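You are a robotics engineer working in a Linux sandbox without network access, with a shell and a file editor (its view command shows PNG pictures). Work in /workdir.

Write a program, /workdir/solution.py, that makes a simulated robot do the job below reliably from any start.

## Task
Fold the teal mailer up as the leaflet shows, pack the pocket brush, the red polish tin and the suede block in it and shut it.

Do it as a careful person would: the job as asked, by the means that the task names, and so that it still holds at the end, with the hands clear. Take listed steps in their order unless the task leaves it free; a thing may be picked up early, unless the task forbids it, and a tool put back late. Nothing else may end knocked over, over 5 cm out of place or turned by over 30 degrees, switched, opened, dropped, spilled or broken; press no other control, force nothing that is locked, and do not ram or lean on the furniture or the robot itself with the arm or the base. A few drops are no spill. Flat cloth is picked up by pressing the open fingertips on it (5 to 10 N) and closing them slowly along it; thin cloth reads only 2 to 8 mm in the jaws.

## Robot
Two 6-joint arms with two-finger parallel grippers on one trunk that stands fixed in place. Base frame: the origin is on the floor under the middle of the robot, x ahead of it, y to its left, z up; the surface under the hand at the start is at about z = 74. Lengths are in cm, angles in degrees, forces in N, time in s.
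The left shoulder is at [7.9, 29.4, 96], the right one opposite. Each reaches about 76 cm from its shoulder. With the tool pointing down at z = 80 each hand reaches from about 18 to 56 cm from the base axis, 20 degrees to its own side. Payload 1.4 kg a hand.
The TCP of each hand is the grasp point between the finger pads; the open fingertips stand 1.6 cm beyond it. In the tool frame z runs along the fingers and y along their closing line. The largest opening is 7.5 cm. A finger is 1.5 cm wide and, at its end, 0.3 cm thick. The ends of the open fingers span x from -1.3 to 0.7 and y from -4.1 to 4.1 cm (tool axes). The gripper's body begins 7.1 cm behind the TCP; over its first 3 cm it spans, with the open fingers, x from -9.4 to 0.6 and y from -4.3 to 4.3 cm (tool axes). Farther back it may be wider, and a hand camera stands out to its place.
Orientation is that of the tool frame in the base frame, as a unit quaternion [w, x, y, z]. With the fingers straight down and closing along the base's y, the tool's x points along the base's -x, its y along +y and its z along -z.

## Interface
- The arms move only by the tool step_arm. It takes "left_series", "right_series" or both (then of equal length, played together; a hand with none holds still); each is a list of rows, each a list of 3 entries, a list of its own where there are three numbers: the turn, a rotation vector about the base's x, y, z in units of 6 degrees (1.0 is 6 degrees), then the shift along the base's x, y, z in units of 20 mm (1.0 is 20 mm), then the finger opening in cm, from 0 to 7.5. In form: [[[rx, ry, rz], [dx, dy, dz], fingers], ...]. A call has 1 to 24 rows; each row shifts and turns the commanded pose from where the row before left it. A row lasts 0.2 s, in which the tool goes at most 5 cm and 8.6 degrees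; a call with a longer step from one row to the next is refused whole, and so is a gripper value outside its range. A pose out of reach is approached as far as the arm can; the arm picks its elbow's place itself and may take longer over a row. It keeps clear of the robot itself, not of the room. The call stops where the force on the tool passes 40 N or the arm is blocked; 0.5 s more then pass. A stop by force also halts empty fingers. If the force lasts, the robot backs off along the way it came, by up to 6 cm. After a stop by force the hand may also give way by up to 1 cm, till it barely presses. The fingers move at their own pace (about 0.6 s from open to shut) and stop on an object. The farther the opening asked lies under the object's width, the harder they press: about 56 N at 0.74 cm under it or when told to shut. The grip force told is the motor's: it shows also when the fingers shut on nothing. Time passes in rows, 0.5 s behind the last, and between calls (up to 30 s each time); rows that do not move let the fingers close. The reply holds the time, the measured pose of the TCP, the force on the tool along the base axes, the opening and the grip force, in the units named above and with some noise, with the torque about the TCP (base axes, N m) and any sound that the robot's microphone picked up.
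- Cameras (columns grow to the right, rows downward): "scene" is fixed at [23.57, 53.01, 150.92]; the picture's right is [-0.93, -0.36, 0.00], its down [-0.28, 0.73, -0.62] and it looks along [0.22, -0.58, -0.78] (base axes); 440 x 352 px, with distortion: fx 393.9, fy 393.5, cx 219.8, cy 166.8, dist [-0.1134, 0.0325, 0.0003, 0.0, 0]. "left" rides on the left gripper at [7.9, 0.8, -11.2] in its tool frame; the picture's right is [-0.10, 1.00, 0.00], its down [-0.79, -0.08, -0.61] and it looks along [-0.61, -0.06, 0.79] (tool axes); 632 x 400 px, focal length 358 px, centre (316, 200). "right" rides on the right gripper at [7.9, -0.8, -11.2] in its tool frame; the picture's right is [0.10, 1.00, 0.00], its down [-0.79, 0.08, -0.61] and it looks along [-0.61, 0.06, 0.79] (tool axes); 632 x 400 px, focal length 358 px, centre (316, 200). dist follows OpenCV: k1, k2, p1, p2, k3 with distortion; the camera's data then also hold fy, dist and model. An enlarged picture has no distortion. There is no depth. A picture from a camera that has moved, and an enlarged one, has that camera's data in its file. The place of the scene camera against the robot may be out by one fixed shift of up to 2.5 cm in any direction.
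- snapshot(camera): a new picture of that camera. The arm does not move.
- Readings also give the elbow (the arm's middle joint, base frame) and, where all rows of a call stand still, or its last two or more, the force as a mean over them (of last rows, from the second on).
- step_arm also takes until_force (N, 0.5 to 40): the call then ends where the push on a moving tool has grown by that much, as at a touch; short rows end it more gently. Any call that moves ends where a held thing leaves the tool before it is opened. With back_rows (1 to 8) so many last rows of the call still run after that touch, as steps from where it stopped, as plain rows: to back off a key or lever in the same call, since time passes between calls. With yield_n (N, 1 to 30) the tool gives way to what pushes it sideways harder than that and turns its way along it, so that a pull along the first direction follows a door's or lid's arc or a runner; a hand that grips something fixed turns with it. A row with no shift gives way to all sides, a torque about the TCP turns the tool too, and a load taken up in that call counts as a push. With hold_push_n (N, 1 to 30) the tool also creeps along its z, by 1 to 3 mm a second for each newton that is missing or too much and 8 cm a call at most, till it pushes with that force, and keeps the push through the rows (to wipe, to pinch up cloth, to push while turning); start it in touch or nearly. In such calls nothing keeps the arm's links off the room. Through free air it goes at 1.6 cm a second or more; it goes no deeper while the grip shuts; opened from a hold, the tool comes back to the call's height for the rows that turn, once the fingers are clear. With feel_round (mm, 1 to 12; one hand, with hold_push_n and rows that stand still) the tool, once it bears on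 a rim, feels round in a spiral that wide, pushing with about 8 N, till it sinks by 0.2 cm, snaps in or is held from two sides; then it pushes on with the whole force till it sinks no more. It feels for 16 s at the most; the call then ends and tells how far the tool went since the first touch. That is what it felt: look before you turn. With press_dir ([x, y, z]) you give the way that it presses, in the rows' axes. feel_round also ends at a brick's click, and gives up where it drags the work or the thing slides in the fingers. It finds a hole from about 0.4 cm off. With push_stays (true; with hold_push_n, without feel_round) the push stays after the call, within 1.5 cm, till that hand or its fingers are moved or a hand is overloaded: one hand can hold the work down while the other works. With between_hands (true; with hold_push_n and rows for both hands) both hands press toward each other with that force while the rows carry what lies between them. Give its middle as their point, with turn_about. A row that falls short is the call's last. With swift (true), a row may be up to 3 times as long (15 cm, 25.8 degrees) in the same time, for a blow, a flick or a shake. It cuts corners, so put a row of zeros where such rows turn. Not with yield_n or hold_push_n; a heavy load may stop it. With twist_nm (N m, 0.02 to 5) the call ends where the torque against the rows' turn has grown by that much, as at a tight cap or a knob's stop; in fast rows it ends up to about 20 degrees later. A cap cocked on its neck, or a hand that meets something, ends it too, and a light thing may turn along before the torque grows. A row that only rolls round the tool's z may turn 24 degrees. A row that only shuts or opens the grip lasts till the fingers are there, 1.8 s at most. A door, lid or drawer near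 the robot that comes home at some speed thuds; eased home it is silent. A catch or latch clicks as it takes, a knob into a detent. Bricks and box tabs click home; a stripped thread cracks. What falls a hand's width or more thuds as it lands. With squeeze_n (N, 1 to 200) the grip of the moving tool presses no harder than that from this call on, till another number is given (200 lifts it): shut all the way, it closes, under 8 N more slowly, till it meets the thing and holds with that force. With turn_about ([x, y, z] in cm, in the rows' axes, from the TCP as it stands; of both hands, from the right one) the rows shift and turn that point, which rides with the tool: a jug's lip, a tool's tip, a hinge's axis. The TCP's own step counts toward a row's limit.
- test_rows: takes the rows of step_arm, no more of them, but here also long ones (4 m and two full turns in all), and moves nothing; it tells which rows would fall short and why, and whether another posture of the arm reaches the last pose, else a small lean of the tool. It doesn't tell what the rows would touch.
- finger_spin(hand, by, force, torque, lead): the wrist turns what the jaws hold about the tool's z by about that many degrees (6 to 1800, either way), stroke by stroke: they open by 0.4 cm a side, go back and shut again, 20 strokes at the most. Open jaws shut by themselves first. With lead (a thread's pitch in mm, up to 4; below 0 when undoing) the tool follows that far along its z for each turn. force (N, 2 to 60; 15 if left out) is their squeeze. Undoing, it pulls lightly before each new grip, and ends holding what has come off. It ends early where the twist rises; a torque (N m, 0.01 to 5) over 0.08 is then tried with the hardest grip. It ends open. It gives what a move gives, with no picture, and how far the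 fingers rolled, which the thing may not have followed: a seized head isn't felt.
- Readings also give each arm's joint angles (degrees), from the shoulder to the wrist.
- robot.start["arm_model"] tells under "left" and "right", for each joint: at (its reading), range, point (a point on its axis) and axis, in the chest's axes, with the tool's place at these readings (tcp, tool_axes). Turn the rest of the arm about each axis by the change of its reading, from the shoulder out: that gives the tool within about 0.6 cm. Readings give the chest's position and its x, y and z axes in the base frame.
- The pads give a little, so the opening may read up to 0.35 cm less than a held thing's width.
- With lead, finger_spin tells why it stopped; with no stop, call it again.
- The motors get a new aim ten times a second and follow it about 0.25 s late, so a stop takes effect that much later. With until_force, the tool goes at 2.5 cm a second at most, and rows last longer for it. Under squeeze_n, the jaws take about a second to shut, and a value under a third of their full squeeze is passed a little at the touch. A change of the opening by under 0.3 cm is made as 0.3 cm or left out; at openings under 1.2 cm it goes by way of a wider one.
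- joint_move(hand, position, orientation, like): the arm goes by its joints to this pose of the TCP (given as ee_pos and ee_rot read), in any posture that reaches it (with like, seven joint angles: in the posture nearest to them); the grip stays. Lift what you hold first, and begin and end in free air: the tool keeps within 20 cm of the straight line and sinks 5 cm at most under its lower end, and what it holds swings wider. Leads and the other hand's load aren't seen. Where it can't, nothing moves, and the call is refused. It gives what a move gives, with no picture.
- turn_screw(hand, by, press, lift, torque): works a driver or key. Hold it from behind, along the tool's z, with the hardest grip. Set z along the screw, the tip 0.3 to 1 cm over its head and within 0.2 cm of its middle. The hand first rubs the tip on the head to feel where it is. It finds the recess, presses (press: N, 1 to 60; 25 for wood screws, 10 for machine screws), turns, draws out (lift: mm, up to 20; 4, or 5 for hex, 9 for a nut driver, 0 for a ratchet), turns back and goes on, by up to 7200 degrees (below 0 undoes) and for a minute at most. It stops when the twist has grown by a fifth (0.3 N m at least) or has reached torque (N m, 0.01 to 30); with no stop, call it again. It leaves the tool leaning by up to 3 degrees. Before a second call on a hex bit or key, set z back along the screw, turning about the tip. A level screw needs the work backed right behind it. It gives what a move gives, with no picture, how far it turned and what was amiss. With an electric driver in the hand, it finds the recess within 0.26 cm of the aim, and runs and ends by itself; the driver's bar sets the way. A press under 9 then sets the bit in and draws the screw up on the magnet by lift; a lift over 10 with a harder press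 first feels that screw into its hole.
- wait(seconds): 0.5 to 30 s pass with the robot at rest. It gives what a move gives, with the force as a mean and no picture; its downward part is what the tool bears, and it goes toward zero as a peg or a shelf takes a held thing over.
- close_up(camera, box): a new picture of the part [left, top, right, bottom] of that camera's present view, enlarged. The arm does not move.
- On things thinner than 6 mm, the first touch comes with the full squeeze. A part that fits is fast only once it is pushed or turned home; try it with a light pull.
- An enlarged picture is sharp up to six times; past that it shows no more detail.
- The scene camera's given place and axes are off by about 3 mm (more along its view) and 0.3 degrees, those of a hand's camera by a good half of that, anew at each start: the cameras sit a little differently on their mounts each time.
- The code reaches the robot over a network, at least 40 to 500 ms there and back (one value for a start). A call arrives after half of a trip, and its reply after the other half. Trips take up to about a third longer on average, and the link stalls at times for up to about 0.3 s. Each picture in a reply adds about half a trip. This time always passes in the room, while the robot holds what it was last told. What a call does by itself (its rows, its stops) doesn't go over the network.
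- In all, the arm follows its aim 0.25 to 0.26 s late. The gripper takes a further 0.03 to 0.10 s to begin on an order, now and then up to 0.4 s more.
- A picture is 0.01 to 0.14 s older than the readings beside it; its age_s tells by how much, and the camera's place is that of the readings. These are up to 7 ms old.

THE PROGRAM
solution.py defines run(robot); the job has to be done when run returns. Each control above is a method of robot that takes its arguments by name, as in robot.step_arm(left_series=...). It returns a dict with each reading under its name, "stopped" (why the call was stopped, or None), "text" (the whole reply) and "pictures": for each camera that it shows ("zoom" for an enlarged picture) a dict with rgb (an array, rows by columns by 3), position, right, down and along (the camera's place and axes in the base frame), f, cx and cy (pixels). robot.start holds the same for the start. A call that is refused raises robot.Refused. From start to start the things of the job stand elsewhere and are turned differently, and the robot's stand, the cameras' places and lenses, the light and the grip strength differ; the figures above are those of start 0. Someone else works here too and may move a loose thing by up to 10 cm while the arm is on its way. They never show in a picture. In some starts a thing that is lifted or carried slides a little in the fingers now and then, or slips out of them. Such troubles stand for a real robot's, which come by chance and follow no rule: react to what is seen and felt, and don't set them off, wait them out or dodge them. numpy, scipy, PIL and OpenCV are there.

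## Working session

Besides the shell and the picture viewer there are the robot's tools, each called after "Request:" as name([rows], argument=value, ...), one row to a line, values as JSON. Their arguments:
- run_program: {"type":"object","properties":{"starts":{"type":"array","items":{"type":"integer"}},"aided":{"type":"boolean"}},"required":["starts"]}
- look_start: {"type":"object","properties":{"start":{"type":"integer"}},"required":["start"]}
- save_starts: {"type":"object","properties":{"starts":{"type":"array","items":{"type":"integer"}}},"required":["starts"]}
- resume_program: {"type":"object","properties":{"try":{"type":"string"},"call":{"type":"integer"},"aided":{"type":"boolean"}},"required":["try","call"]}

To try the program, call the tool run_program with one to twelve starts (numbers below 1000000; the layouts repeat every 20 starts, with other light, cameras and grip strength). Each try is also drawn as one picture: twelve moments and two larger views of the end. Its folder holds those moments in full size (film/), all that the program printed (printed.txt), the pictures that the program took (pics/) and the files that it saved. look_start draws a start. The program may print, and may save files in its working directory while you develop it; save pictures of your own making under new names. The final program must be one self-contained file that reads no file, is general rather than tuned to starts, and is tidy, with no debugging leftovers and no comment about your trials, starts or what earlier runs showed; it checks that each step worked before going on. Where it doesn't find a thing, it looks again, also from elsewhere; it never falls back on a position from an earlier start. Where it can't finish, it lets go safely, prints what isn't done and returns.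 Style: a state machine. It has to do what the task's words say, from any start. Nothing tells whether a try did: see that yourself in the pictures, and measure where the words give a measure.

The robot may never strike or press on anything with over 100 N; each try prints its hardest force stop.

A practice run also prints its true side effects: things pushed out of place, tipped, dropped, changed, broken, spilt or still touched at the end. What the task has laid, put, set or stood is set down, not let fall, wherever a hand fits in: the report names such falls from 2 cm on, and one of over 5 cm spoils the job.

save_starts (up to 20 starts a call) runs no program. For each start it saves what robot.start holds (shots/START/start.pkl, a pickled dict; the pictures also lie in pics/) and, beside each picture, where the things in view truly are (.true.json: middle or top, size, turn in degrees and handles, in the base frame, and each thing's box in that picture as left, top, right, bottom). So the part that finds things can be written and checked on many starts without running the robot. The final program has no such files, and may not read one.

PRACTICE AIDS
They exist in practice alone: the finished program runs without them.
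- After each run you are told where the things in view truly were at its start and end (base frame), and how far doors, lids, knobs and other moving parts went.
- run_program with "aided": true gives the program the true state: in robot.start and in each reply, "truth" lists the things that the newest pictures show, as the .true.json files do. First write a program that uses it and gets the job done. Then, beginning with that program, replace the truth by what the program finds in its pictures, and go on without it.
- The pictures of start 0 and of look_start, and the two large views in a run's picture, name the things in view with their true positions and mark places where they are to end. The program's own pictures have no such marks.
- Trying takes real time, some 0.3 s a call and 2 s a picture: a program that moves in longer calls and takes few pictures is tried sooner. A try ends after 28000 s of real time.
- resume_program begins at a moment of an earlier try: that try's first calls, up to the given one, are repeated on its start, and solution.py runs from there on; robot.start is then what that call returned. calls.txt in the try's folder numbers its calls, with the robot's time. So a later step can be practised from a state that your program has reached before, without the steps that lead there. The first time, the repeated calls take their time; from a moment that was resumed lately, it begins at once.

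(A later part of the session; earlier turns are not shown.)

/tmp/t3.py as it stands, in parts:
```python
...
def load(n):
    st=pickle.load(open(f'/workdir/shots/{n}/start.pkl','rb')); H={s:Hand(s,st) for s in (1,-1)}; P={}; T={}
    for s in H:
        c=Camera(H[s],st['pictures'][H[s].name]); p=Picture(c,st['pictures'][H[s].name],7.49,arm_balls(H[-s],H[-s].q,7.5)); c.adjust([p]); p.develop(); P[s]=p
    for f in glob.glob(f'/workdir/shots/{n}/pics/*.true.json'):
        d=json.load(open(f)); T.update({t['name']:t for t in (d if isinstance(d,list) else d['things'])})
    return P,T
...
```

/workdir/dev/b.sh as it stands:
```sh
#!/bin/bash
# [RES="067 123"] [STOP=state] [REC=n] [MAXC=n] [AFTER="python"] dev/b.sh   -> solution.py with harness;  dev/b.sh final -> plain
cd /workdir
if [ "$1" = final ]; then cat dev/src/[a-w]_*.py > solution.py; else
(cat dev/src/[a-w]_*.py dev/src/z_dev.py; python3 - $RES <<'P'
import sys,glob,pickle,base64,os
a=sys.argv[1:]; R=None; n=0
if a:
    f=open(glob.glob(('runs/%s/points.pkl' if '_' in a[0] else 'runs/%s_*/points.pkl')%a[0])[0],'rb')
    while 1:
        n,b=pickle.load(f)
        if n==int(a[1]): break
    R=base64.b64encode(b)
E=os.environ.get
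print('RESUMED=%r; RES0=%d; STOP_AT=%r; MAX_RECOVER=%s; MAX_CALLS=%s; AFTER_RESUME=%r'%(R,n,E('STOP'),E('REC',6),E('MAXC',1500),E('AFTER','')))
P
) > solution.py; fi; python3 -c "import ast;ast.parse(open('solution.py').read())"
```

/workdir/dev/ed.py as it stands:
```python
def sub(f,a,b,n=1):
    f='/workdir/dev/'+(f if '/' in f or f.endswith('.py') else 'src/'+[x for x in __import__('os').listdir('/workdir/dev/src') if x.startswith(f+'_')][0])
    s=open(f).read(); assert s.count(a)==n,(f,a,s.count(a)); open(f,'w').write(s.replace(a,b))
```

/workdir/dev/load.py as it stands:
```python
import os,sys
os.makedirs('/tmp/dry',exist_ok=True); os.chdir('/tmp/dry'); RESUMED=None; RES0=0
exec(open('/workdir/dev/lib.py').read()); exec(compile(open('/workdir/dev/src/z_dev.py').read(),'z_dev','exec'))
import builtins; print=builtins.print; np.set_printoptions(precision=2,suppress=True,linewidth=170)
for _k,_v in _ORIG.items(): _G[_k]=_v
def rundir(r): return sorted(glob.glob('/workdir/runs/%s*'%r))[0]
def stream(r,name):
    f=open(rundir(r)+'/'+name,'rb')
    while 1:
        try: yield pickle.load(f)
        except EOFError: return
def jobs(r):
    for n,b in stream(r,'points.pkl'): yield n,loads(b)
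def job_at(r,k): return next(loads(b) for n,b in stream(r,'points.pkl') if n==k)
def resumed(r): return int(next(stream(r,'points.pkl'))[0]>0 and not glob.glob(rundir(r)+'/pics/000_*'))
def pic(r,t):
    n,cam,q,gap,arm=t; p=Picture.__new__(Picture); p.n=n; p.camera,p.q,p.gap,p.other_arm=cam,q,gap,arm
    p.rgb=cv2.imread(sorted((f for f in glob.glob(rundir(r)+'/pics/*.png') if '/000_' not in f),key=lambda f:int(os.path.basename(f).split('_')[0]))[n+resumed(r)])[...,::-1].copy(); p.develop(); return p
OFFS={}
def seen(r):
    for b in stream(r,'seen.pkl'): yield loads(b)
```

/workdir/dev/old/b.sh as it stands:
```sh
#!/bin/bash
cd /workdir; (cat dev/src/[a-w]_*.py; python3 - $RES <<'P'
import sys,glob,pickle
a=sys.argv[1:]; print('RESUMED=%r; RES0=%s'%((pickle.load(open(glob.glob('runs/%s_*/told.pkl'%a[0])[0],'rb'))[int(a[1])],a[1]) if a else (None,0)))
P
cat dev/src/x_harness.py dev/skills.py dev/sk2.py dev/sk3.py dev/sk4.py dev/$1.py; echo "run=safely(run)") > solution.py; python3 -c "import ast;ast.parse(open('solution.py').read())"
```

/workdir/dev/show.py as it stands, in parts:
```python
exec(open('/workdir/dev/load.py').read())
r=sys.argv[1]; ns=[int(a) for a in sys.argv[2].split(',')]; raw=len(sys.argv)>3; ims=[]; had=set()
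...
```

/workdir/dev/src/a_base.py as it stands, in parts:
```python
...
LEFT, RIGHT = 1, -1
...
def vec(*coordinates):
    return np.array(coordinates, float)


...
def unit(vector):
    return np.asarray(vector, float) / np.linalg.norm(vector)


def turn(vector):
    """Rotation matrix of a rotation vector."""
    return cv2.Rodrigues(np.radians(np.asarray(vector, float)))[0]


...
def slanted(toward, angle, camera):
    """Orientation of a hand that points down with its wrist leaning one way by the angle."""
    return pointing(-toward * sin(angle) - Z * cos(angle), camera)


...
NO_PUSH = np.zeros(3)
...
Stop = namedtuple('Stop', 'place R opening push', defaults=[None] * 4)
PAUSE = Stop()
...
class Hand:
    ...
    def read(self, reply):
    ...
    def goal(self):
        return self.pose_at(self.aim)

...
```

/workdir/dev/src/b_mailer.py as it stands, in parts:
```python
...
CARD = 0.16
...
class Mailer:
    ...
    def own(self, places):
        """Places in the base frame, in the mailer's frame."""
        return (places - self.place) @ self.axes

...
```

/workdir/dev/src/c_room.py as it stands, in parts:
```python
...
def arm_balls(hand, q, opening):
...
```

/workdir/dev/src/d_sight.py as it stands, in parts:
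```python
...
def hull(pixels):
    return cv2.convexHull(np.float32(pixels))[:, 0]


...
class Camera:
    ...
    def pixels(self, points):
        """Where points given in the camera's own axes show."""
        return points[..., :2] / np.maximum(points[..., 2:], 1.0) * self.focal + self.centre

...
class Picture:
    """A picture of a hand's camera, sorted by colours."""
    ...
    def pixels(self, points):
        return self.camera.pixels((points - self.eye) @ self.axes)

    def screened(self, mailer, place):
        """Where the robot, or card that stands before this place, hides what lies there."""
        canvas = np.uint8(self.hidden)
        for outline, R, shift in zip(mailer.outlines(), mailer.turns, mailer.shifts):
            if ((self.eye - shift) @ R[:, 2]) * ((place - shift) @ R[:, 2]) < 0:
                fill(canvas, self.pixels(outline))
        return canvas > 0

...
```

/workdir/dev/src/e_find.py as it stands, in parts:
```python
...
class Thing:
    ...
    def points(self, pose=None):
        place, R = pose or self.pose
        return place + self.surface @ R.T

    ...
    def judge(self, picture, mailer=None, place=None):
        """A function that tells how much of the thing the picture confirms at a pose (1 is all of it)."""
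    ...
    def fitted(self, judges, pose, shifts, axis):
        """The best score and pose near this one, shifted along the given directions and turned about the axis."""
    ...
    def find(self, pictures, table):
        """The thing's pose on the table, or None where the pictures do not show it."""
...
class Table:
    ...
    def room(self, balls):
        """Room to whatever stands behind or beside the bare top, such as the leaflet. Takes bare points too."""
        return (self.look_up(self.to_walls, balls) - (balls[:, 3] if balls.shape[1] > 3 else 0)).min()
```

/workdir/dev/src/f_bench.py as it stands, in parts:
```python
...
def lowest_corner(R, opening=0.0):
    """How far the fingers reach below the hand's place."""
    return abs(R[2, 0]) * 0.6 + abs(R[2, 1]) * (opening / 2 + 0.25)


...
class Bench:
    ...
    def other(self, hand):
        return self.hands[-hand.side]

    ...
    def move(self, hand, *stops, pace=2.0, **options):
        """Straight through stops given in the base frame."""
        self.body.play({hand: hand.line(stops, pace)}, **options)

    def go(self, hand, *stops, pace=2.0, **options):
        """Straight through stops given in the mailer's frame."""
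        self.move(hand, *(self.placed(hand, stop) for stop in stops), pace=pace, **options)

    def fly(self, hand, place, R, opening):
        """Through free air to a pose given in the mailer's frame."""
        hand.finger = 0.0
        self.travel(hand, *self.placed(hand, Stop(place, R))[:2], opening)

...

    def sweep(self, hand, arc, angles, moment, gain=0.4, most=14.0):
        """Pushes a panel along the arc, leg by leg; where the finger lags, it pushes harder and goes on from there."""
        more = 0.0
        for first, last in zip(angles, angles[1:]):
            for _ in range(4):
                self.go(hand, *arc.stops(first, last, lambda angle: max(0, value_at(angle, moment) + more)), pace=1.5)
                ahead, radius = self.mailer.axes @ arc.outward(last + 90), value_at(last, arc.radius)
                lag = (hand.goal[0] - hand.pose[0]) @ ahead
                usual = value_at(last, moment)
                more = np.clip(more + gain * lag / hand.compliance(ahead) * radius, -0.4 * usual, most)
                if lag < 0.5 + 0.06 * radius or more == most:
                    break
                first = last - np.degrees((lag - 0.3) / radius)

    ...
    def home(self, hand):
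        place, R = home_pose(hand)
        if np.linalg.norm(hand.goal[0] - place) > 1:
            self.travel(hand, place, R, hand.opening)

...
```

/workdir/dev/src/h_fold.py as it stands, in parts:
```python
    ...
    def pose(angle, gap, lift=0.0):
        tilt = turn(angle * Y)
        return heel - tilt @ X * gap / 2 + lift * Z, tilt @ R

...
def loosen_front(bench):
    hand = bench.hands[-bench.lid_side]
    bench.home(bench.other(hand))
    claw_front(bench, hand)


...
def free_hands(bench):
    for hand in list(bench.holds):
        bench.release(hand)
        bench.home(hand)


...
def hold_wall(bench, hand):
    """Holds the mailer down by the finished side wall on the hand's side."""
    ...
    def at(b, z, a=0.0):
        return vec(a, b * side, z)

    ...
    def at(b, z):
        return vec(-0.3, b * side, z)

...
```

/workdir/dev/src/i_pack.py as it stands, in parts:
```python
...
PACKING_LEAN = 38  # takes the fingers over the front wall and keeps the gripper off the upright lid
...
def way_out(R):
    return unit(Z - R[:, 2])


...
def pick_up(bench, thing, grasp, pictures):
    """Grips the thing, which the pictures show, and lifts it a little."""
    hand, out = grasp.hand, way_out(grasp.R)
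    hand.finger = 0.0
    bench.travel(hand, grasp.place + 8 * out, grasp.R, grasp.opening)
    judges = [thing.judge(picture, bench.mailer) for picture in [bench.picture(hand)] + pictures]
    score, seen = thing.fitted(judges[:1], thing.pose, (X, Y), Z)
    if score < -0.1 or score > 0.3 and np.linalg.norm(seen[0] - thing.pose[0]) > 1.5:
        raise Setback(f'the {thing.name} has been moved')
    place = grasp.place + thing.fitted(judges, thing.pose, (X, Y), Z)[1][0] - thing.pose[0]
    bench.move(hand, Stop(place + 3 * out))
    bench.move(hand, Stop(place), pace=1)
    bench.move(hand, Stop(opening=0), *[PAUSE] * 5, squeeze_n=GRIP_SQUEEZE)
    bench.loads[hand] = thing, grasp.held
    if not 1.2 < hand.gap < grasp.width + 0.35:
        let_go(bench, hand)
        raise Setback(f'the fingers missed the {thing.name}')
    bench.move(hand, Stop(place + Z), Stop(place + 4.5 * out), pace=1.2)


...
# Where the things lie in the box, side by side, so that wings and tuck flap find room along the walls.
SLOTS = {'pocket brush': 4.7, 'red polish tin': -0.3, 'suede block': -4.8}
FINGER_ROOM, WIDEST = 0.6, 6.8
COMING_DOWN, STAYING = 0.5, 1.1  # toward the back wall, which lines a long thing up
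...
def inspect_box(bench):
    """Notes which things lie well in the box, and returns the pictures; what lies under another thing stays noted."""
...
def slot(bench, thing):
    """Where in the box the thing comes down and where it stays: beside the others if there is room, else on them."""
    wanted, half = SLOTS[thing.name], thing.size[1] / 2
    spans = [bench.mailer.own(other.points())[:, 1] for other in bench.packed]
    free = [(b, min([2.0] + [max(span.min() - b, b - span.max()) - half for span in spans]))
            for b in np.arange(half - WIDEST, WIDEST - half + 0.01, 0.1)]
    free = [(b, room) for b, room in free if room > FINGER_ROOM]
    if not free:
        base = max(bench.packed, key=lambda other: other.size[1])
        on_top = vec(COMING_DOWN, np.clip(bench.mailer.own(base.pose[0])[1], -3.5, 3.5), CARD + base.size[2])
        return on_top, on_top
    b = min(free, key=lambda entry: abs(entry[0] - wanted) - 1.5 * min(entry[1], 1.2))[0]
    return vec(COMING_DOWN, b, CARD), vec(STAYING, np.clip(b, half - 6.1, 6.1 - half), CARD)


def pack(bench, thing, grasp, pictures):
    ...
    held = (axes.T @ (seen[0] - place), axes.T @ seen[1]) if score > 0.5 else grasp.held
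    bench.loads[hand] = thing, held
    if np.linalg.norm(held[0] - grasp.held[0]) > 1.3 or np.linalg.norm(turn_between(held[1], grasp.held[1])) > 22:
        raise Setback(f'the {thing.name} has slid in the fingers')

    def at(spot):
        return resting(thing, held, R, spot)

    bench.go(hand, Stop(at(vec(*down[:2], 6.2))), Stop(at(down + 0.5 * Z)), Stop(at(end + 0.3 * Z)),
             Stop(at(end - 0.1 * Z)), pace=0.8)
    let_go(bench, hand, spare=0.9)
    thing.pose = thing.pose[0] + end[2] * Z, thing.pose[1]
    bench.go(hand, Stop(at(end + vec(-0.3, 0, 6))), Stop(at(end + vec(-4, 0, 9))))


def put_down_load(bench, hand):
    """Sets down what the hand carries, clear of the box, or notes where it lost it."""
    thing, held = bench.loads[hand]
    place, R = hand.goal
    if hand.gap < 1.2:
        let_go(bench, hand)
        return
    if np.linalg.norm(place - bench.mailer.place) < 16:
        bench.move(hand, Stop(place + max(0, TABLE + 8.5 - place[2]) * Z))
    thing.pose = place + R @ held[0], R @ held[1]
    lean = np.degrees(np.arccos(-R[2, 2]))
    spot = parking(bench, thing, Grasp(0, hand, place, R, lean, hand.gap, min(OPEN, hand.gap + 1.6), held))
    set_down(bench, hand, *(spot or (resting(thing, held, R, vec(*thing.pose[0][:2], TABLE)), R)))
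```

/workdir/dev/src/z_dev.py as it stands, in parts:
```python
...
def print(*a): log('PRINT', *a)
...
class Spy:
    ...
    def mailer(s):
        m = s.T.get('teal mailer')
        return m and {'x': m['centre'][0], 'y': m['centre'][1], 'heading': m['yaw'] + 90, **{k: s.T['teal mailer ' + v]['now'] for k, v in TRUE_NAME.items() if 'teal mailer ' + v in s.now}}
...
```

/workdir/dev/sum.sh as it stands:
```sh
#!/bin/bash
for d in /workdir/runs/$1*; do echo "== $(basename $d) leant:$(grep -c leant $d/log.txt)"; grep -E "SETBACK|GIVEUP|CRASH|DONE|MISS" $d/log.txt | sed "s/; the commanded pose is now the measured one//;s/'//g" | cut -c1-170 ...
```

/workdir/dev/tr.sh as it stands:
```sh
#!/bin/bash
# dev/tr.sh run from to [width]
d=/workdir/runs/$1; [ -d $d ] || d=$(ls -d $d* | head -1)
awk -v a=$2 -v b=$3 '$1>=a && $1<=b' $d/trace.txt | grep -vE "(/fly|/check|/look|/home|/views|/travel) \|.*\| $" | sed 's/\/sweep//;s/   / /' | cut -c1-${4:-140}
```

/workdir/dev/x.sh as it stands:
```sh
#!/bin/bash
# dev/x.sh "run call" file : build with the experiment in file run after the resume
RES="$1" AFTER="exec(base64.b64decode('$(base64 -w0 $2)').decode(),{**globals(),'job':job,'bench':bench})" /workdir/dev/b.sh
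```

View /workdir/view/a.png

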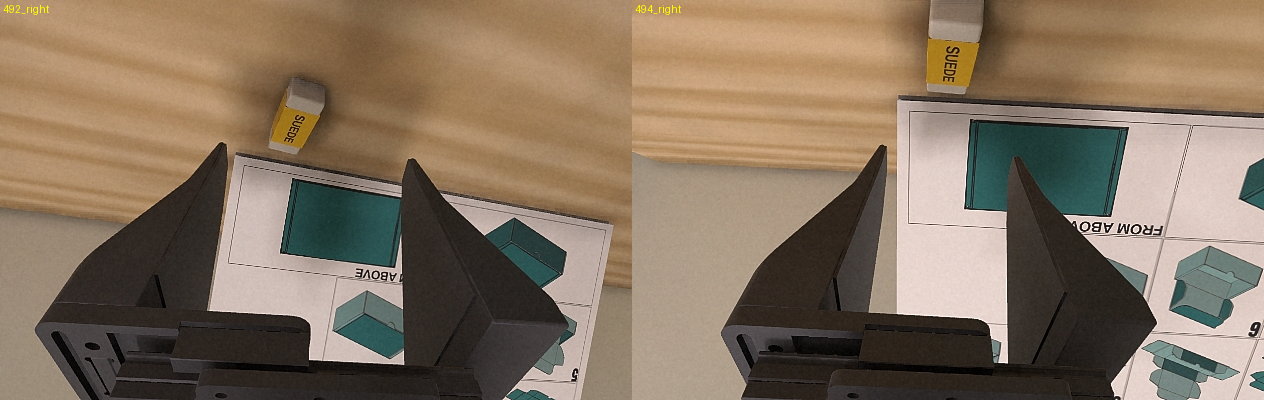

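```bash
cd /workdir && cat >> dev/load.py <<'P'
def shot(r,n,job,gap=7.5):
    import json
    f=glob.glob(rundir(r)+'/pics/%03d_*.png'%n)[0]; s=json.load(open(f[:-4]+'.json')); s['rgb']=cv2.imread(f)[...,::-1].copy()
    for k in ('position','right','down','along'): s[k]=np.array(s[k])
    b=job.bench; h=b.hands[1 if 'left' in f else -1]; o=b.other(h)
    return Picture(b.cameras[h],s,gap,arm_balls(o,o.q,o.gap))
def draw(p,pts,col=(0,0,255),im=None):
    im=p.rgb[...,::-1].copy() if im is None else im; cv2.polylines(im,[np.int32(hull(p.pixels(pts)))],True,col,1); return im
P
python3 - <<'P'
exec(open('/workdir/dev/load.py').read())
n,j=list(jobs('082_start1'))[-1]; t=j.bench.things[2]; print(t.pose[0])
a,b=shot('082_start1',492,j),shot('082_start1',494,j,5.2)
t.pose=t.find([a],j.bench.table); print(t.pose[0])
J=t.judge(b,j.bench.mailer); s,seen_=t.fitted([J],t.pose,(X,Y),Z); print(s,seen_[0],J(t.pose))
ims=[]
for p in (a,b):
    im=draw(p,t.pose[0]+t.corners@t.pose[1].T); im=draw(p,seen_[0]+t.corners@seen_[1].T,(0,255,0),im)
    m=np.zeros_like(im); m[~(p.wood|p.teal|p.hidden)]=(128,128,128); m[p.yellow]=(0,255,255); m[p.screened(j.bench.mailer,t.pose[0])]//=2
    ims.append(np.vstack([im[:200,200:432],m[:200,200:432]]))
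cv2.imwrite('/workdir/view/a.png',cv2.resize(np.hstack(ims),None,fx=1.6,fy=1.6))
P
```

```text
[ 68.92 -20.02  74.9 ]
[ 69.07 -20.17  74.9 ]
0.6918920424672006 [ 71.62 -20.32  74.9 ] 0.4651893154573791
```

View /workdir/view/a.png

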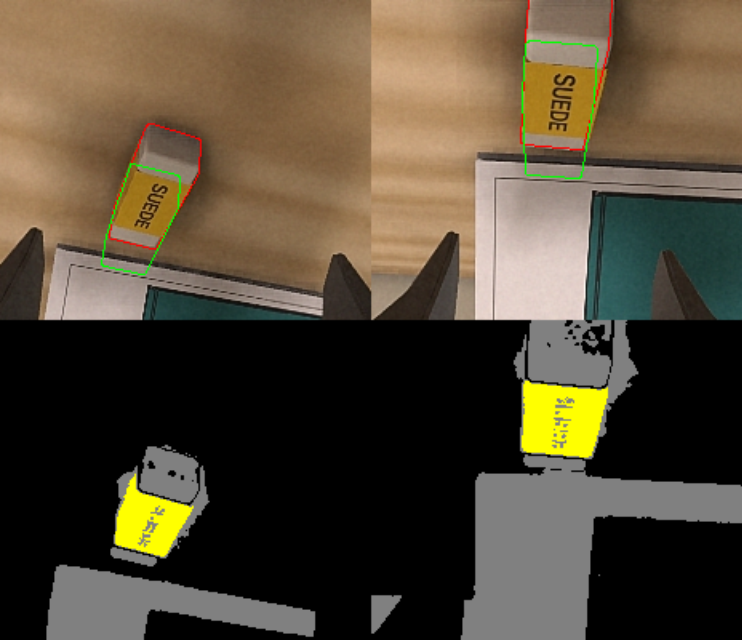

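```bash
cd /workdir && python3 - <<'P'
exec(open('/workdir/dev/ed.py').read())
sub('i','''    if score < -0.1 or score > 0.3 and np.linalg.norm(seen[0] - thing.pose[0]) > 1.5:
''','''    elsewhere = score > max(0.3, 2.2 * judges[0](thing.pose)) and np.linalg.norm(seen[0] - thing.pose[0]) > 1.5
    if score < -0.1 or elsewhere:
''')
P
grep -E "leant" runs/082_start12/log.txt | cut -c1-210 | awk 'NR<3||NR%6==0'; dev/sum.sh 082_start12 4; dev/sum.sh 082_start10 3;  grep -n "pick suede" runs/082_start12/log.txt runs/082_start6/log.txt runs/082_start10/log.txt| cut -c1-120
```

```text
213 NOTE {'the left forearm leant on something, up to 5 N': ''}
214 NOTE {'the left forearm leant on something, up to 7 N': ''}
219 NOTE {'the left forearm leant on something, up to 6 N': ''}
225 NOTE {'the left forearm leant on something, up to 6 N': ''}
232 NOTE {'the left forearm leant on something, up to 6 N': ''}
== 082_start12 leant:23
432 SETBACK the fingers missed the suede block [pack_things, put_aside, pick_up]
471 SETBACK the left hand does not reach [41. 17. 87.] [fold_flaps, pinch_wing, fly, travel, joints_near]
480 SETBACK row 11 (row 11: the arm would meet the robots body; short by 0.7 cm and 2.0 degrees) [fold_flaps, hold_lid, hold_wall, fly, travel, play, halt]
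491 SETBACK row 11 (row 11: the arm would meet the robots body; short by 0.9 cm and 2.0 degrees) [fold_flaps, hold_lid, hold_wall, fly, travel, play, halt]
== 082_start10 leant:0
91 SETBACK the suede block is not in sight [clear_way, locate]
484 SETBACK the left hand does not reach [32. 15. 87.] [fold_flaps, pinch_wing, fly, travel, joints_near]
493 SETBACK row 17 (row 17: the arm would meet the robots body; short by 0.6 cm and 0.0 degrees) [fold_flaps, hold_lid, hold_wall, fly, travel, play, halt]
runs/082_start12/log.txt:5:40  pick suede block right cost 1.0 lean 32 out -163 open 5.2
runs/082_start12/log.txt:110:402  pick suede block right cost 0.5 lean 38 out 178 open 5.2
runs/082_start12/log.txt:118:425  pick suede block right cost 7.1 lean 20 out -84 open 7.5
runs/082_start6/log.txt:5:48  pick suede block right cost 0.5 lean 20 out -84 open 5.2
runs/082_start6/log.txt:83:386  pick suede block right cost 0.5 lean 38 out 180 open 5.2
runs/082_start10/log.txt:14:101  pick suede block right cost 2.2 lean 46 out -160 open 7.5
runs/082_start10/log.txt:85:423  pick suede block right cost 0.5 lean 38 out -122 open 5.2
```

```bash
cd /workdir && dev/tr.sh 082_start12 205 222 150 | grep -v NOTE; echo; dev/tr.sh 082_start12 396 434 190 | grep -v "saw"; grep inspect_box runs/082_start6/log.txt runs/082_start10/log.txt | cut -c18-190
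```

```text
206  saw raise_walls:15/check [44.1 0.5 15.5] d[0.6 -0.5 -0.5] F=46(48) m130/0.86 0.4s
206 STATE raise_walls t=359 
206 STATE fold_ears t=359 
209 hold_front:17 |l e[-0.1 0.4 -0.5] F[1 -1 -2] g3.6 | 
210 hold_front:18 |l e[0.2 0.1 -0.2] F[0 0 -1] g0.1 | F=55
211 hold_front:20 |l e[-0.1 0.2 -0.1] F[-1 1 -0] g0.1 | F=89
212 hold_front:24 |l e[0 0 -0] F[0 0 1] g0.1 | M[43.6 0.8 0.1 16 0 ]
213 carry:6 |l e[0.2 -0.1 0.1] F[-1 1 2] g0.1 | M[42.9 0.4 0.2 2 1 ] B=91
214 hold_front:26 |l e[0.1 0.1 -0.2] F[-1 1 -9] g0.1 | B=84 L=12
216  saw hold_front:27/look [43.4 0.1 1.9] d[0.5 -0.3 -0.1] T=0(6) m43/0.75 0.2s
218 push_ear:5 |r e[0 0 -0.3] F[0 -1 1] g0.0 | RBE=-16
219 push_ear:6 |r e[-0.3 0 -0.3] F[-1 -1 1] g0.0 | RBE=14
220 push_ear:6 |r e[-0.2 -0.2 -0.4] F[1 3 -1] g0.0 | RBE=52
221 push_ear:6 |r e[0 -0.1 -0.1] F[1 3 -1] g0.0 | RBE=102
222 push_ear:8 |r e[0 -0.2 -0.6] F[0 0 1] g0.0 | RBE=50

400  inspect_box brush[43.8 5 -4.8]*d[0.4 -0.3 -4.8] tin[44.7 -0.6 74.2]*d[0.5 -0.3 0 ] block[61.2 -21.9 -179.6]d[0.1 -0.6 -0.6]
402  locate brush[43.8 5 -4.8]*d[0.4 -0.3 -4.8] tin[44.7 -0.6 74.2]*d[0.5 -0.3 0 ] block[62 -22.1 -2.3]d[0.9 -0.8 -3.3]
402  pick suede block right cost 0.5 lean 38 out 178 open 5.2
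405 pick_up:10 |r e[0 -0.1 -0.4] F[2 0 -2] g5.2 | 
406 pick_up:11 |r e[0 0 0.1] F[2 0 -3] g5.2 | 
407 pick_up:12 |r e[0.2 -0.1 0 ] F[3 0 -4] g2.3 | 
408 pick_up:17 |r e[0.2 -0.2 -0.4] F[-1 0 2] g2.3 | block[59.7 -21.5 78.7 180 0 ]
409 pack:12/fly |r e[0 0 -0] F[1 0 1] g2.3 | block[40 -16.2 79.7 182 0 ]
412 pack:15 |r e[0.1 -0.2 0 ] F[-2 0 4] g2.3 | block[39.9 -11.8 82 182 0 ]
413 pack:16 |r e[0 -0.2 -0.1] F[-2 0 3] g2.3 | block[40.6 -5.3 81.9 182 15 ]
416 pack:32 |r e[0 -0.4 -0.1] F[0 1 1] g2.3 | M[43.1 0.5 0.1 0 0 ] block[42.9 -4.7 75.4 181 15 ]
417 let_go:5 |r e[0.1 -0.6 0.1] F[0 1 -0] g3.2 | tin[44.3 0.2 75.1 -10 0 ] block[42.9 -5 75.1 182 0 ]
418 let_go:6 |r e[0.2 -0.5 -0.3] F[-1 1 2] g3.2 | 
419 pack:36 |r e[0.3 0 -0.2] F[-1 0 3] g3.2 | 
419 STATE pack_things t=800 
425  inspect_box brush[43.8 5 -4.7]*d[0.4 -0.3 -5.7] tin[44.9 -0.2 73.9]*d[0.5 -0.4 0 ] block[43.4 -5.5 2.7]d[0.5 -0.5 0.7]
425  pick suede block right cost 7.1 lean 20 out -84 open 7.5
428 pick_up:10 |r e[0.4 0 0.2] F[0 0 -3] g7.5 | M[43.2 0.5 0.1 2 0 ] block[43.1 -5.1 75.1 182 0 ]
429 pick_up:11 |r e[1.1 -0.1 1.7] F[2 2 -9] g7.5 | F=88 B=88 L=-3 RW=-3 tin[44.5 0.2 75.1 -8 0 ]
430 pick_up:12 |r e[1.2 0.4 1 ] F[1 1 -6] g0.0 | M[45.2 1.4 0.1 13 0 ] L=2 brush[44.4 6 75.2 193 0 ] tin[45.7 0.9 75.1 -6 0 ] block[46.5 -4 75.1 194 0 ]
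431 let_go:5 |r e[1.6 0.6 1.2] F[0 1 -5] g1.6 | tin[45.5 1 75.1 -7 0 ] block[46.1 -3.8 75.1 193 0 ]
432 let_go:6 |r e[0.4 -0.4 -0.1] F[-2 -1 4] g1.6 | M[44.7 1 0.1 9 0 ] brush[44.2 5.7 75.2 188 0 ] tin[45.1 0.5 75.1 -10 0 ] block[45.4 -4.4 75.1 190 0 ]
432 SETBACK the fingers missed the suede block ['pack_things', 'put_aside', 'pick_up']
432 STATE pack_things t=826 upset
433 clear_hands:11 |r e[0.4 -0.3 -0.1] F[-2 -1 4] g1.6 | 
434 clear_hands:12/back_off |r e[0.2 -0.2 0 ] F[0 0 2] g1.6 | 
og.txt:334  inspect_box brush[39.8 41 7.3]d[-0.7 0.3 2.3] tin[38.9 -40 0.6]d[0.5 0.4 0 ] block[48.1 -36.9 -0.2]d[0.6 0.7 0.8]
og.txt:359  inspect_box brush[44 5.3 1 ]*d[-0.1 0.8 1 ] tin[38.9 -40 0.6]d[0.5 0.4 0 ] block[48.1 -36.9 -0.2]d[0.6 0.7 0.8]
og.txt:384  inspect_box brush[43.9 5.2 -1.5]*d[-0.2 0.7 -1.5] tin[43.7 -0.6 0.7]*d[-0.1 0.6 0 ] block[48.1 -36.9 -0.2]d[0.6 0.7 0.8]
og.txt:409  inspect_box brush[43.9 5.2 -0.8]*d[-0.2 0.7 -0.8] tin[43.7 -0.6 0.7]*d[-0.1 0.6 0 ] block[42.4 -0.9 1.8]*d[-0.1 0.6 1.8]
log.txt:371  inspect_box brush[60.2 29.6 -17.2]d[0.8 -0.5 11.8] tin[60.9 -32.7 -11 ]d[-0.1 -0.7 0 ] block[61.7 -22.1 86 ]d[0 -1.7 24 ]
log.txt:396  inspect_box brush[43.9 4.3 177.7]*d[0.2 -0.5 -1.3] tin[60.9 -32.7 -11 ]d[-0.1 -0.7 0 ] block[61.7 -22.1 86 ]d[0 -1.7 24 ]
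log.txt:421  inspect_box brush[44 4.1 175.7]*d[0.3 -0.7 -3.3] tin[43.8 -1.8 -1.2]*d[0.3 -0.7 0 ] block[61.7 -22.1 86 ]d[0 -1.7 24 ]
log.txt:446  inspect_box brush[43.9 4 175.9]*d[0.2 -0.8 -3.1] tin[43.8 -1.8 -1.2]*d[0.2 -0.8 0 ] block[43 -2.1 -1 ]*d[0.2 -0.7 -1 ]
```

```bash
cd /workdir && python3 - <<'P'
exec(open('/workdir/dev/ed.py').read())
sub('i',"""SLOTS = {'pocket brush': 4.7, 'red polish tin': -0.3, 'suede block': -4.8}""","""SLOTS = {'pocket brush': 4.7, 'red polish tin': -0.1, 'suede block': -4.6}""")
sub('i',"""    return vec(COMING_DOWN, b, CARD), vec(STAYING, np.clip(b, half - 6.1, 6.1 - half), CARD)
""","""    staying = wanted if abs(b - wanted) < 1.6 else np.clip(b, half - 6.1, 6.1 - half)
    return vec(COMING_DOWN, b, CARD), vec(STAYING, staying, CARD)
""")
sub('i',"""    bench.go(hand, Stop(at(vec(*down[:2], 6.2))), Stop(at(down + 0.5 * Z)), Stop(at(end + 0.3 * Z)),
             Stop(at(end - 0.1 * Z)), pace=0.8)
""","""    bench.go(hand, Stop(at(vec(*down[:2], 6.2))), Stop(at(down + 0.7 * Z)), Stop(at(end + 0.6 * Z)), pace=0.8)
    bench.settle(hand)
    bench.move(hand, Stop(hand.goal[0] - 0.7 * Z), pace=0.8)
""")
sub('f',"""    def sweep(self,""","""    def settle(self, hand):
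        \"\"\"Makes up for what the hand rests sideways off its goal.\"\"\"
        place = hand.goal[0]
        for _ in range(2):
            miss = (place - hand.pose[0]) * [1, 1, 0]
            if np.linalg.norm(miss) > 0.2:
                self.move(hand, Stop(hand.goal[0] + np.clip(0.8 * miss, -0.4, 0.4)))

    def sweep(self,""")
sub('i',"""def put_down_load(""","""def shift_inward(bench, thing):
    \"\"\"Draws a thing away from the side wall with the fingertips on its top, so that the wing finds room.\"\"\"
    a, b, z = bench.mailer.own(thing.pose[0])
    hand, reach = bench.hands[LEFT if b > 0 else RIGHT], abs(bench.mailer.own(thing.points())[:, 1]).max()
    R = turn(10 * hand.side * X) @ slanted(-X, PACKING_LEAN, -X)
    top = vec(max(a, 0), min(reach - 1, 6.3) * hand.side, z + thing.size[2] / 2 + lowest_corner(R))
    step = (6.1 - reach) * hand.side * Y
    hold_wall(bench, bench.other(hand))
    bench.fly(hand, top + 8 * way_out(R), R, 0)
    bench.go(hand, Stop(top + Z))
    bench.go(hand, Stop(top, push=-3 * Z), Stop(top + step, push=2 * unit(step) - 3 * Z), PAUSE, Stop(push=NO_PUSH),
             Stop(top + step + 2 * Z), Stop(top + step + 8 * way_out(R)), pace=0.5)
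    free_hands(bench)


def put_down_load(""")
P
cat > /tmp/a1.py <<'P'
ps=inspect_box(bench); t=bench.things[2]
shift_inward(bench,t); inspect_box(bench)
t=bench.things[0]
shift_inward(bench,t); inspect_box(bench)
job.state=job.fold_flaps
P
dev/x.sh "082_start12 419" /tmp/a1.py
```

```text
(no output)
```

Request:
resume_program(try="082_start12", call=419, aided=true)

```text
start 12: the program crashed; ended at 829 s after 13 calls; force stops 0; side effects: care box left side is still touched; care box left inner is still touched; picture: runs/085_start12/film.png
truly, at the start (base frame, cm): teal mailer middle [27.0, 1.5, 74.1], turned -78.0 degrees; pocket brush middle [47.6, 36.6, 75.0], turned 73.0 degrees; teal mailer inside top [27.4, 1.6, 74.2], turned -78.0 degrees; red polish tin middle [34.4, -26.0, 74.9], turned 99.0 degrees; suede block middle [57.8, -7.2, 74.9], turned 106.0 degrees; teal mailer right wall top middle [29.9, -11.7, 74.1], turned to -0.0 degrees (shut 90.0, open 0.0); teal mailer right outer wall middle [29.3, -8.9, 74.1], turned to -0.0 degrees (shut 90.0, open 0.0); teal mailer right inner wall middle [30.5, -14.4, 74.1], turned to -0.0 degrees (shut 90.0, open 0.0); teal mailer left lid wing middle [39.7, 13.6, 74.1], turned to 0.0 degrees (shut 90.0, open 0.0); teal mailer left back ear middle [32.1, 12.7, 74.1], turned to 0.0 degrees (shut 90.0, open 0.0); teal mailer right back ear middle [36.2, -6.7, 74.1], turned to 0.0 degrees (shut 90.0, open 0.0); teal mailer right front ear middle [22.0, -9.7, 74.1], turned to -0.0 degrees (shut 90.0, open 0.0); teal mailer left wall top middle [24.2, 14.7, 74.1], turned to -0.0 degrees (shut 90.0, open 0.0); teal mailer left outer wall middle [24.8, 12.0, 74.1], turned to -0.0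 degrees (shut 90.0, open 0.0); teal mailer left inner wall middle [23.6, 17.4, 74.1], turned to -0.0 degrees (shut 90.0, open 0.0); teal mailer right lid wing middle [43.5, -4.3, 74.1], turned to 0.0 degrees (shut 90.0, open 0.0)
truly, at the end (base frame, cm): teal mailer middle [43.2, 0.4, 74.1], turned -89.0 degrees; pocket brush middle [43.4, 5.2, 75.2], turned 91.0 degrees; teal mailer inside top [43.6, 0.4, 74.2], turned -89.0 degrees; red polish tin middle [44.4, 0.1, 75.1], turned -100.0 degrees; suede block middle [43.0, -5.2, 75.1], turned 92.0 degrees; teal mailer left inner wall middle [43.1, 8.0, 76.7], turned to 88.1 degrees (shut 90.0, open 0.0); teal mailer left outer wall middle [43.0, 8.5, 76.7], turned to 90.0 degrees (shut 90.0, open 0.0); teal mailer left wall top middle [43.1, 8.2, 79.3], turned to 92.4 degrees (shut 90.0, open 0.0); teal mailer front wall middle [38.3, 0.3, 76.7], turned to 90.0 degrees (shut 90.0, open 0.0); teal mailer left lid wing middle [47.7, 9.6, 84.2], turned to 0.9 degrees (shut 90.0, open 0.0); teal mailer back wall middle [48.1, 0.5, 76.7], turned to 89.4 degrees (shut 90.0, open 0.0); teal mailer right lid wing middle [48.1, -8.7, 84.2], turned to -0.9 degrees (shut 90.0, open 0.0); teal mailer tuck flap middle [47.7, 0.5, 91.0], turned to -1.3 degrees (shut 90.0, open 0.0); teal mailer right wall top middle [43.3, -7.5, 79.3], turned to 92.5 degrees (shut 90.0, open 0.0); teal mailer lid middle [47.9, 0.5, 84.0], turned to 2.5 degrees (shut 90.0, open 0.0); teal mailer right front ear middle [40.5, -7.5, 76.5], turned to 89.4 degrees (shut 90.0, open 0.0)
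truly, parts that move: teal mailer right wall top turns from 90 (shut) to 0 (open) degrees: -0 at the start, -0.1 to 103.3 on the way, 92.5 at the end; teal mailer right outer wall turns from 90 (shut) to 0 (open) degrees: -0 at the start, -0 to 90.5 on the way, 89.5 at the end; teal mailer right inner wall turns from 90 (shut) to 0 (open) degrees: -0 at the start, -0 to 105.8 on the way, 86.7 at the end; teal mailer left lid wing turns from 90 (shut) to 0 (open) degrees: 0 at the start, 0 to 4.8 on the way, 0.9 at the end; teal mailer left back ear turns from 90 (shut) to 0 (open) degrees: 0 at the start, -61.6 to 171.8 on the way, 89.5 at the end; teal mailer right back ear turns from 90 (shut) to 0 (open) degrees: 0 at the start, -61.6 to 172 on the way, 89.4 at the end; teal mailer right front ear turns from 90 (shut) to 0 (open) degrees: -0 at the start, -0 to 167.8 on the way, 89.4 at the end; teal mailer left wall top turns from 90 (shut) to 0 (open) degrees: -0 at the start, -10.9 to 103.1 on the way, 92.4 at the end
Traceback (most recent call last):
  File "solution.py", line 2625, in run
    if RESUMED: exec(AFTER_RESUME, _G, {'job': job, 'bench': job.bench})
                ~~~~^^^^^^^^^^^^^^^^^^^^^^^^^^^^^^^^^^^^^^^^^^^^^^^^^^^^
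  File "<string>", line 1, in <module>
  File "<string>", line 2, in <module>
  File "solution.py", line 2090, in shift_inward
    bench.fly(hand, top + 8 * way_out(R), R, 0)
    ~~~~~~~~~^^^^^^^^^^^^^^^^^^^^^^^^^^^^^^^^^^
  File "solution.py", line 1068, in fly
    self.travel(hand, *self.placed(hand, Stop(place, R))[:2], opening)
    ~~~~~~~~~~~^^^^^^^^^^^^^^^^^^^^^^^^^^^^^^^^^^^^^^^^^^^^^^^^^^^^^^^
  File "solution.py", line 1131, in travel
    self.body.play({hand: self.clear_way(hand, end, opening)})
    ~~~~~~~~~~~~~~^^^^^^^^^^^^^^^^^^^^^^^^^^^^^^^^^^^^^^^^^^^^
  File "solution.py", line 2575, in g
    def g(*a, **k): return f(orig, *a, **k)
                           ~^^^^^^^^^^^^^^^
  File "solution.py", line 2586, in _
    try: return orig(self, ways, **kw)
                ~~~~^^^^^^^^^^^^^^^^^^
  File "solution.py", line 295, in play
    self.halt(stopped)
    ~~~~~~~~~^^^^^^^^^
  File "solution.py", line 301, in halt
    raise Halted(str(reason))
<run_path>.Halted: row 8 (row 8: the arm would meet the other arm; short by 1.8 cm and 5.0 degrees)
```

```bash
cd /workdir && dev/tr.sh 085 420 470 150 | grep -v "saw views"; dev/sum.sh 085
```

```text
420 views_into_box:4/home |r e[0.3 0 0.1] F[-1 0 -3] g3.2 | M[43.1 0.6 0.1 1 0 ] F=90 B=89 L=2 LO=90 LT=92 LI=88 LFE=89 LBE=89 brush[43.4 5.3 75.2 181
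421 views_into_box:5/views |l e[0.2 0.2 -0.3] F[0 0 3] g7.5 | RT=92
423 views_into_box:4/home |l e[0 0.1 0.1] F[0 0 -0] g7.5 | RO=90 RI=87 RFE=89
424 views_into_box:5/views |r e[0.2 -0.2 -0.4] F[0 1 1] g7.5 | RBE=89
425  inspect_box brush[43.8 5 -4.4]*d[0.4 -0.3 -5.4] tin[44.9 -0.2 73.7]*d[0.5 -0.4 0 ] block[43.4 -5.5 2.9]d[0.5 -0.5 0.9]
428 hold_wall:13 |l e[0 0 -0.6] F[1 0 -2] g0.6 | M[43.2 0.4 0.1 1 0 ] block[43 -5.2 75.1 182 0 ]
429 hold_wall:14 |l e[-0.1 0 -0.7] F[1 0 -12] g0.6 | 
431  saw hold_wall:15/look [43.6 0 0.6] d[0.4 -0.4 -0.4]  m66/0.96 0.0s
432 NOTE {'right hand out of reach, approached as far as the arm can': 'row 8 (row 8: the arm would meet the other arm; short by 1.8 cm and 5.0 degree
== 085_start12 leant:0
```

```bash
cd /workdir && python3 - <<'P'
exec(open('/workdir/dev/ed.py').read())
sub('i',"""    hold_wall(bench, bench.other(hand))
    bench.fly(hand, top + 8 * way_out(R), R, 0)
""","""    bench.home(bench.other(hand))
    bench.fly(hand, top + 8 * way_out(R), R, 0)
""")
sub('i',"""Stop(top + step + 8 * way_out(R)), pace=0.5)
    free_hands(bench)
""","""Stop(top + step + 8 * way_out(R)), pace=0.5)
""")
P
cat > /tmp/a1.py <<'P'
ps=inspect_box(bench); t=bench.things[2]
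shift_inward(bench,t); inspect_box(bench)
t=bench.things[0]; t.pose=(t.pose[0]+0.7*Y,t.pose[1])
shift_inward(bench,t); inspect_box(bench)
job.state=job.fold_flaps
P
dev/x.sh "082_start12 419" /tmp/a1.py
```

```text
(no output)
```

Request:
resume_program(try="082_start12", call=419, aided=true)

```text
start 12: the program ran to its end; ended at 1088 s after 142 calls; force stops 0; side effects: none; picture: runs/086_start12/film.png
truly, at the start (base frame, cm): teal mailer middle [27.0, 1.5, 74.1], turned -78.0 degrees; pocket brush middle [47.6, 36.6, 75.0], turned 73.0 degrees; teal mailer inside top [27.4, 1.6, 74.2], turned -78.0 degrees; red polish tin middle [34.4, -26.0, 74.9], turned 99.0 degrees; suede block middle [57.8, -7.2, 74.9], turned 106.0 degrees; teal mailer right wall top middle [29.9, -11.7, 74.1], turned to -0.0 degrees (shut 90.0, open 0.0); teal mailer right outer wall middle [29.3, -8.9, 74.1], turned to -0.0 degrees (shut 90.0, open 0.0); teal mailer right inner wall middle [30.5, -14.4, 74.1], turned to -0.0 degrees (shut 90.0, open 0.0); teal mailer left lid wing middle [39.7, 13.6, 74.1], turned to 0.0 degrees (shut 90.0, open 0.0); teal mailer left back ear middle [32.1, 12.7, 74.1], turned to 0.0 degrees (shut 90.0, open 0.0); teal mailer right back ear middle [36.2, -6.7, 74.1], turned to 0.0 degrees (shut 90.0, open 0.0); teal mailer right front ear middle [22.0, -9.7, 74.1], turned to -0.0 degrees (shut 90.0, open 0.0); teal mailer left wall top middle [24.2, 14.7, 74.1], turned to -0.0 degrees (shut 90.0, open 0.0); teal mailer left outer wall middle [24.8, 12.0, 74.1], turned to -0.0 degrees (shut 90.0, open 0.0); teal mailer left inner wall middle [23.6, 17.4, 74.1], turned to -0.0 degrees (shut 90.0, open 0.0); teal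 mailer right lid wing middle [43.5, -4.3, 74.1], turned to 0.0 degrees (shut 90.0, open 0.0)
truly, at the end (base frame, cm): teal mailer left wall top middle [43.4, 9.9, 79.3], turned to 91.6 degrees (shut 90.0, open 0.0); teal mailer left outer wall middle [43.4, 10.1, 76.7], turned to 89.5 degrees (shut 90.0, open 0.0); teal mailer left lid wing middle [43.4, 9.3, 77.2], turned to 89.5 degrees (shut 90.0, open 0.0); teal mailer right wall top middle [43.9, -5.9, 79.3], turned to 92.5 degrees (shut 90.0, open 0.0); teal mailer right outer wall middle [43.9, -6.1, 76.7], turned to 89.5 degrees (shut 90.0, open 0.0); teal mailer right inner wall middle [43.9, -5.6, 76.8], turned to 86.7 degrees (shut 90.0, open 0.0); teal mailer right lid wing middle [43.9, -5.1, 77.2], turned to 95.3 degrees (shut 90.0, open 0.0); teal mailer lid middle [43.7, 2.0, 79.1], turned to 90.8 degrees (shut 90.0, open 0.0); teal mailer front wall middle [38.8, 1.8, 76.7], turned to 89.4 degrees (shut 90.0, open 0.0); teal mailer tuck flap middle [39.0, 1.9, 76.7], turned to 88.7 degrees (shut 90.0, open 0.0); teal mailer back wall middle [48.5, 2.2, 76.7], turned to 91.0 degrees (shut 90.0, open 0.0)
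truly, parts that move: teal mailer right wall top turns from 90 (shut) to 0 (open) degrees: -0 at the start, -0 to 92.5 on the way, 92.5 at the end; teal mailer right outer wall turns from 90 (shut) to 0 (open) degrees: -0 at the start, -0 to 89.5 on the way, 89.5 at the end; teal mailer right inner wall turns from 90 (shut) to 0 (open) degrees: -0 at the start, -0 to 86.7 on the way, 86.7 at the end; teal mailer left lid wing turns from 90 (shut) to 0 (open) degrees: 0 at the start, 0 to 172 on the way, 89.5 at the end; teal mailer left back ear turns from 90 (shut) to 0 (open) degrees: 0 at the start, 0 to 89.5 on the way, 89.4 at the end; teal mailer right back ear turns from 90 (shut) to 0 (open) degrees: 0 at the start, 0 to 89.4 on the way, 89.4 at the end; teal mailer right front ear turns from 90 (shut) to 0 (open) degrees: -0 at the start, -0 to 89.4 on the way, 89.4 at the end; teal mailer left wall top turns from 90 (shut) to 0 (open) degrees: -0 at the start, -0 to 92.9 on the way, 91.6 at the end
```

```bash
cd /workdir && dev/tr.sh 086 425 480 150 | grep -v "saw views"; dev/sum.sh 086
```

```text
425  inspect_box brush[43.8 5 -3.6]*d[0.4 -0.3 -4.6] tin[44.9 -0.2 73.4]*d[0.5 -0.4 0 ] block[43.4 -5.4 2.9]d[0.5 -0.4 0.9]
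427 shift_inward:9 |r e[0 -0.4 -0.4] F[1 1 -1] g0.0 | 
428 shift_inward:10 |r e[0.2 -0.1 -0.1] F[-3 0 5] g0.0 | M[43.6 1.9 0.1 1 0 ] brush[43.9 6.7 75.2 181 0 ] tin[44.8 1.6 75.1 -9 0 ] block[43.4 -3.7 75.
429 views_into_box:4/home |r e[0.2 -0.2 -0.1] F[0 1 4] g0.0 | LFE=89 LBE=89
434  inspect_box brush[44.4 6.3 -5.1]*d[0.5 -0.4 -6.1] tin[45.4 1.2 -1 ]*d[0.6 -0.4 0 ] block[43.8 -4.2 2.5]d[0.4 -0.5 0.5]
437 shift_inward:9 |l e[-0.2 0.1 -0.1] F[1 0 -2] g0.0 | 
439 shift_inward:10 |l e[-0.2 0.2 -0.2] F[-3 0 5] g0.0 | brush[44.2 5.4 75.2 197 0 ] tin[44.9 1.4 75.1 -11 0 ]
444  inspect_box brush[44.9 4.7 15.3]*d[0.7 -0.7 -1.7] tin[45.5 1.1 0.5]*d[0.6 -0.3 0 ] block[43.9 -4.1 3.9]d[0.5 -0.4 1.9]
444 STATE fold_flaps t=860 
447 hold_wall:13 |l e[-0.1 -0.1 -0.5] F[2 0 -4] g0.6 | M[43.6 1.7 0.1 1 0 ]
448 hold_wall:14 |l e[-0.3 0 -0.7] F[1 0 -14] g0.6 | 
450  saw hold_wall:15/look [44.1 1.3 0.9] d[0.5 -0.4 -0.1]  m67/0.93 0.0s
453 pinch_wing:16 |r e[-0.1 -0.1 -0.4] F[2 2 -2] g3.3 | 
454 pinch_wing:18 |r e[0 0.1 -0.2] F[2 4 -1] g3.3 | RW=105 brush[44.2 5.2 75.2 196 0 ]
455 pinch_wing:19 |r e[0.1 -0.1 -0.3] F[3 4 -1] g3.3 | RW=137
456 pinch_wing:22 |r e[0 -0.3 -0.3] F[2 2 -0] g0.5 | RW=172
457 slip_off:1 |l e[-0.1 0.1 0.2] F[-2 1 2] g2.5 | 
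458 hold_lid:8 |r e[0.1 -0.4 -0.6] F[2 2 -6] g0.5 | M[43.8 1.8 0.1 -1 0 ] brush[44.5 5.4 75.3 195 0 ] tin[45.1 1.3 75.1 -13 0 ]
460  saw hold_lid:9/look [44.3 1.6 -1.2] d[0.5 -0.2 -0.2] L=0(1) m56/0.90 0.1s
462 pinch_wing:16 |l e[0 0.2 -0.3] F[2 -2 -0] g3.3 | 
463 pinch_wing:18 |l e[-0.1 -0.1 -0.1] F[1 -3 -1] g3.3 | LW=96 brush[44.3 5.4 75.2 196 0 ]
464 pinch_wing:19 |l e[0 0.2 -0.2] F[2 -3 -1] g3.3 | LW=134
465 pinch_wing:22 |l e[-0.4 0.3 -0.3] F[1 0 0] g0.4 | LW=172
466 slip_off:1 |l e[0 0.1 -0.3] F[1 -1 -1] g6.2 | LW=90
467 slip_off:3 |l e[-0.1 0 -0.1] F[-1 1 1] g6.2 | 
471  saw fold_flaps:19/check [44.2 1.4 -0.2] d[0.5 -0.4 -0.2] LW=90(90) m100/0.83 1.3s
471 STATE fold_flaps t=922 
473 fold_tuck:5 |l e[-0.2 0.1 -0.2] F[1 -1 -2] g0.0 | 
474 fold_tuck:6 |l e[-0.2 0.1 -0.2] F[-1 0 -1] g0.0 | T=4
475 fold_tuck:6 |l e[-0.4 0.1 -0.5] F[-2 -1 -2] g0.0 | T=16
476 fold_tuck:6 |l e[0.3 0.1 -0.2] F[-3 0 -1] g0.0 | T=18
477 fold_tuck:6 |l e[1 0.1 0.3] F[-4 0 -3] g0.0 | T=20
478 fold_tuck:6 |l e[0.9 0.2 0.3] F[-4 0 -4] g0.0 | 
479 fold_tuck:6 |l e[0.7 0.2 0.2] F[-4 0 -4] g0.0 | L=4 T=23
480 fold_tuck:6 |l e[0.5 0.2 -0.1] F[-3 0 -4] g0.0 | T=61
== 086_start12 leant:0
561 DONE t=1088 {X: 44, Y: 2, H: 2, F: 89, L: 91, T: 89, LO: 90, LT: 92, LI: 88, LW: 90, RO: 90, RT: 92, RI: 87, RW: 95}
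```

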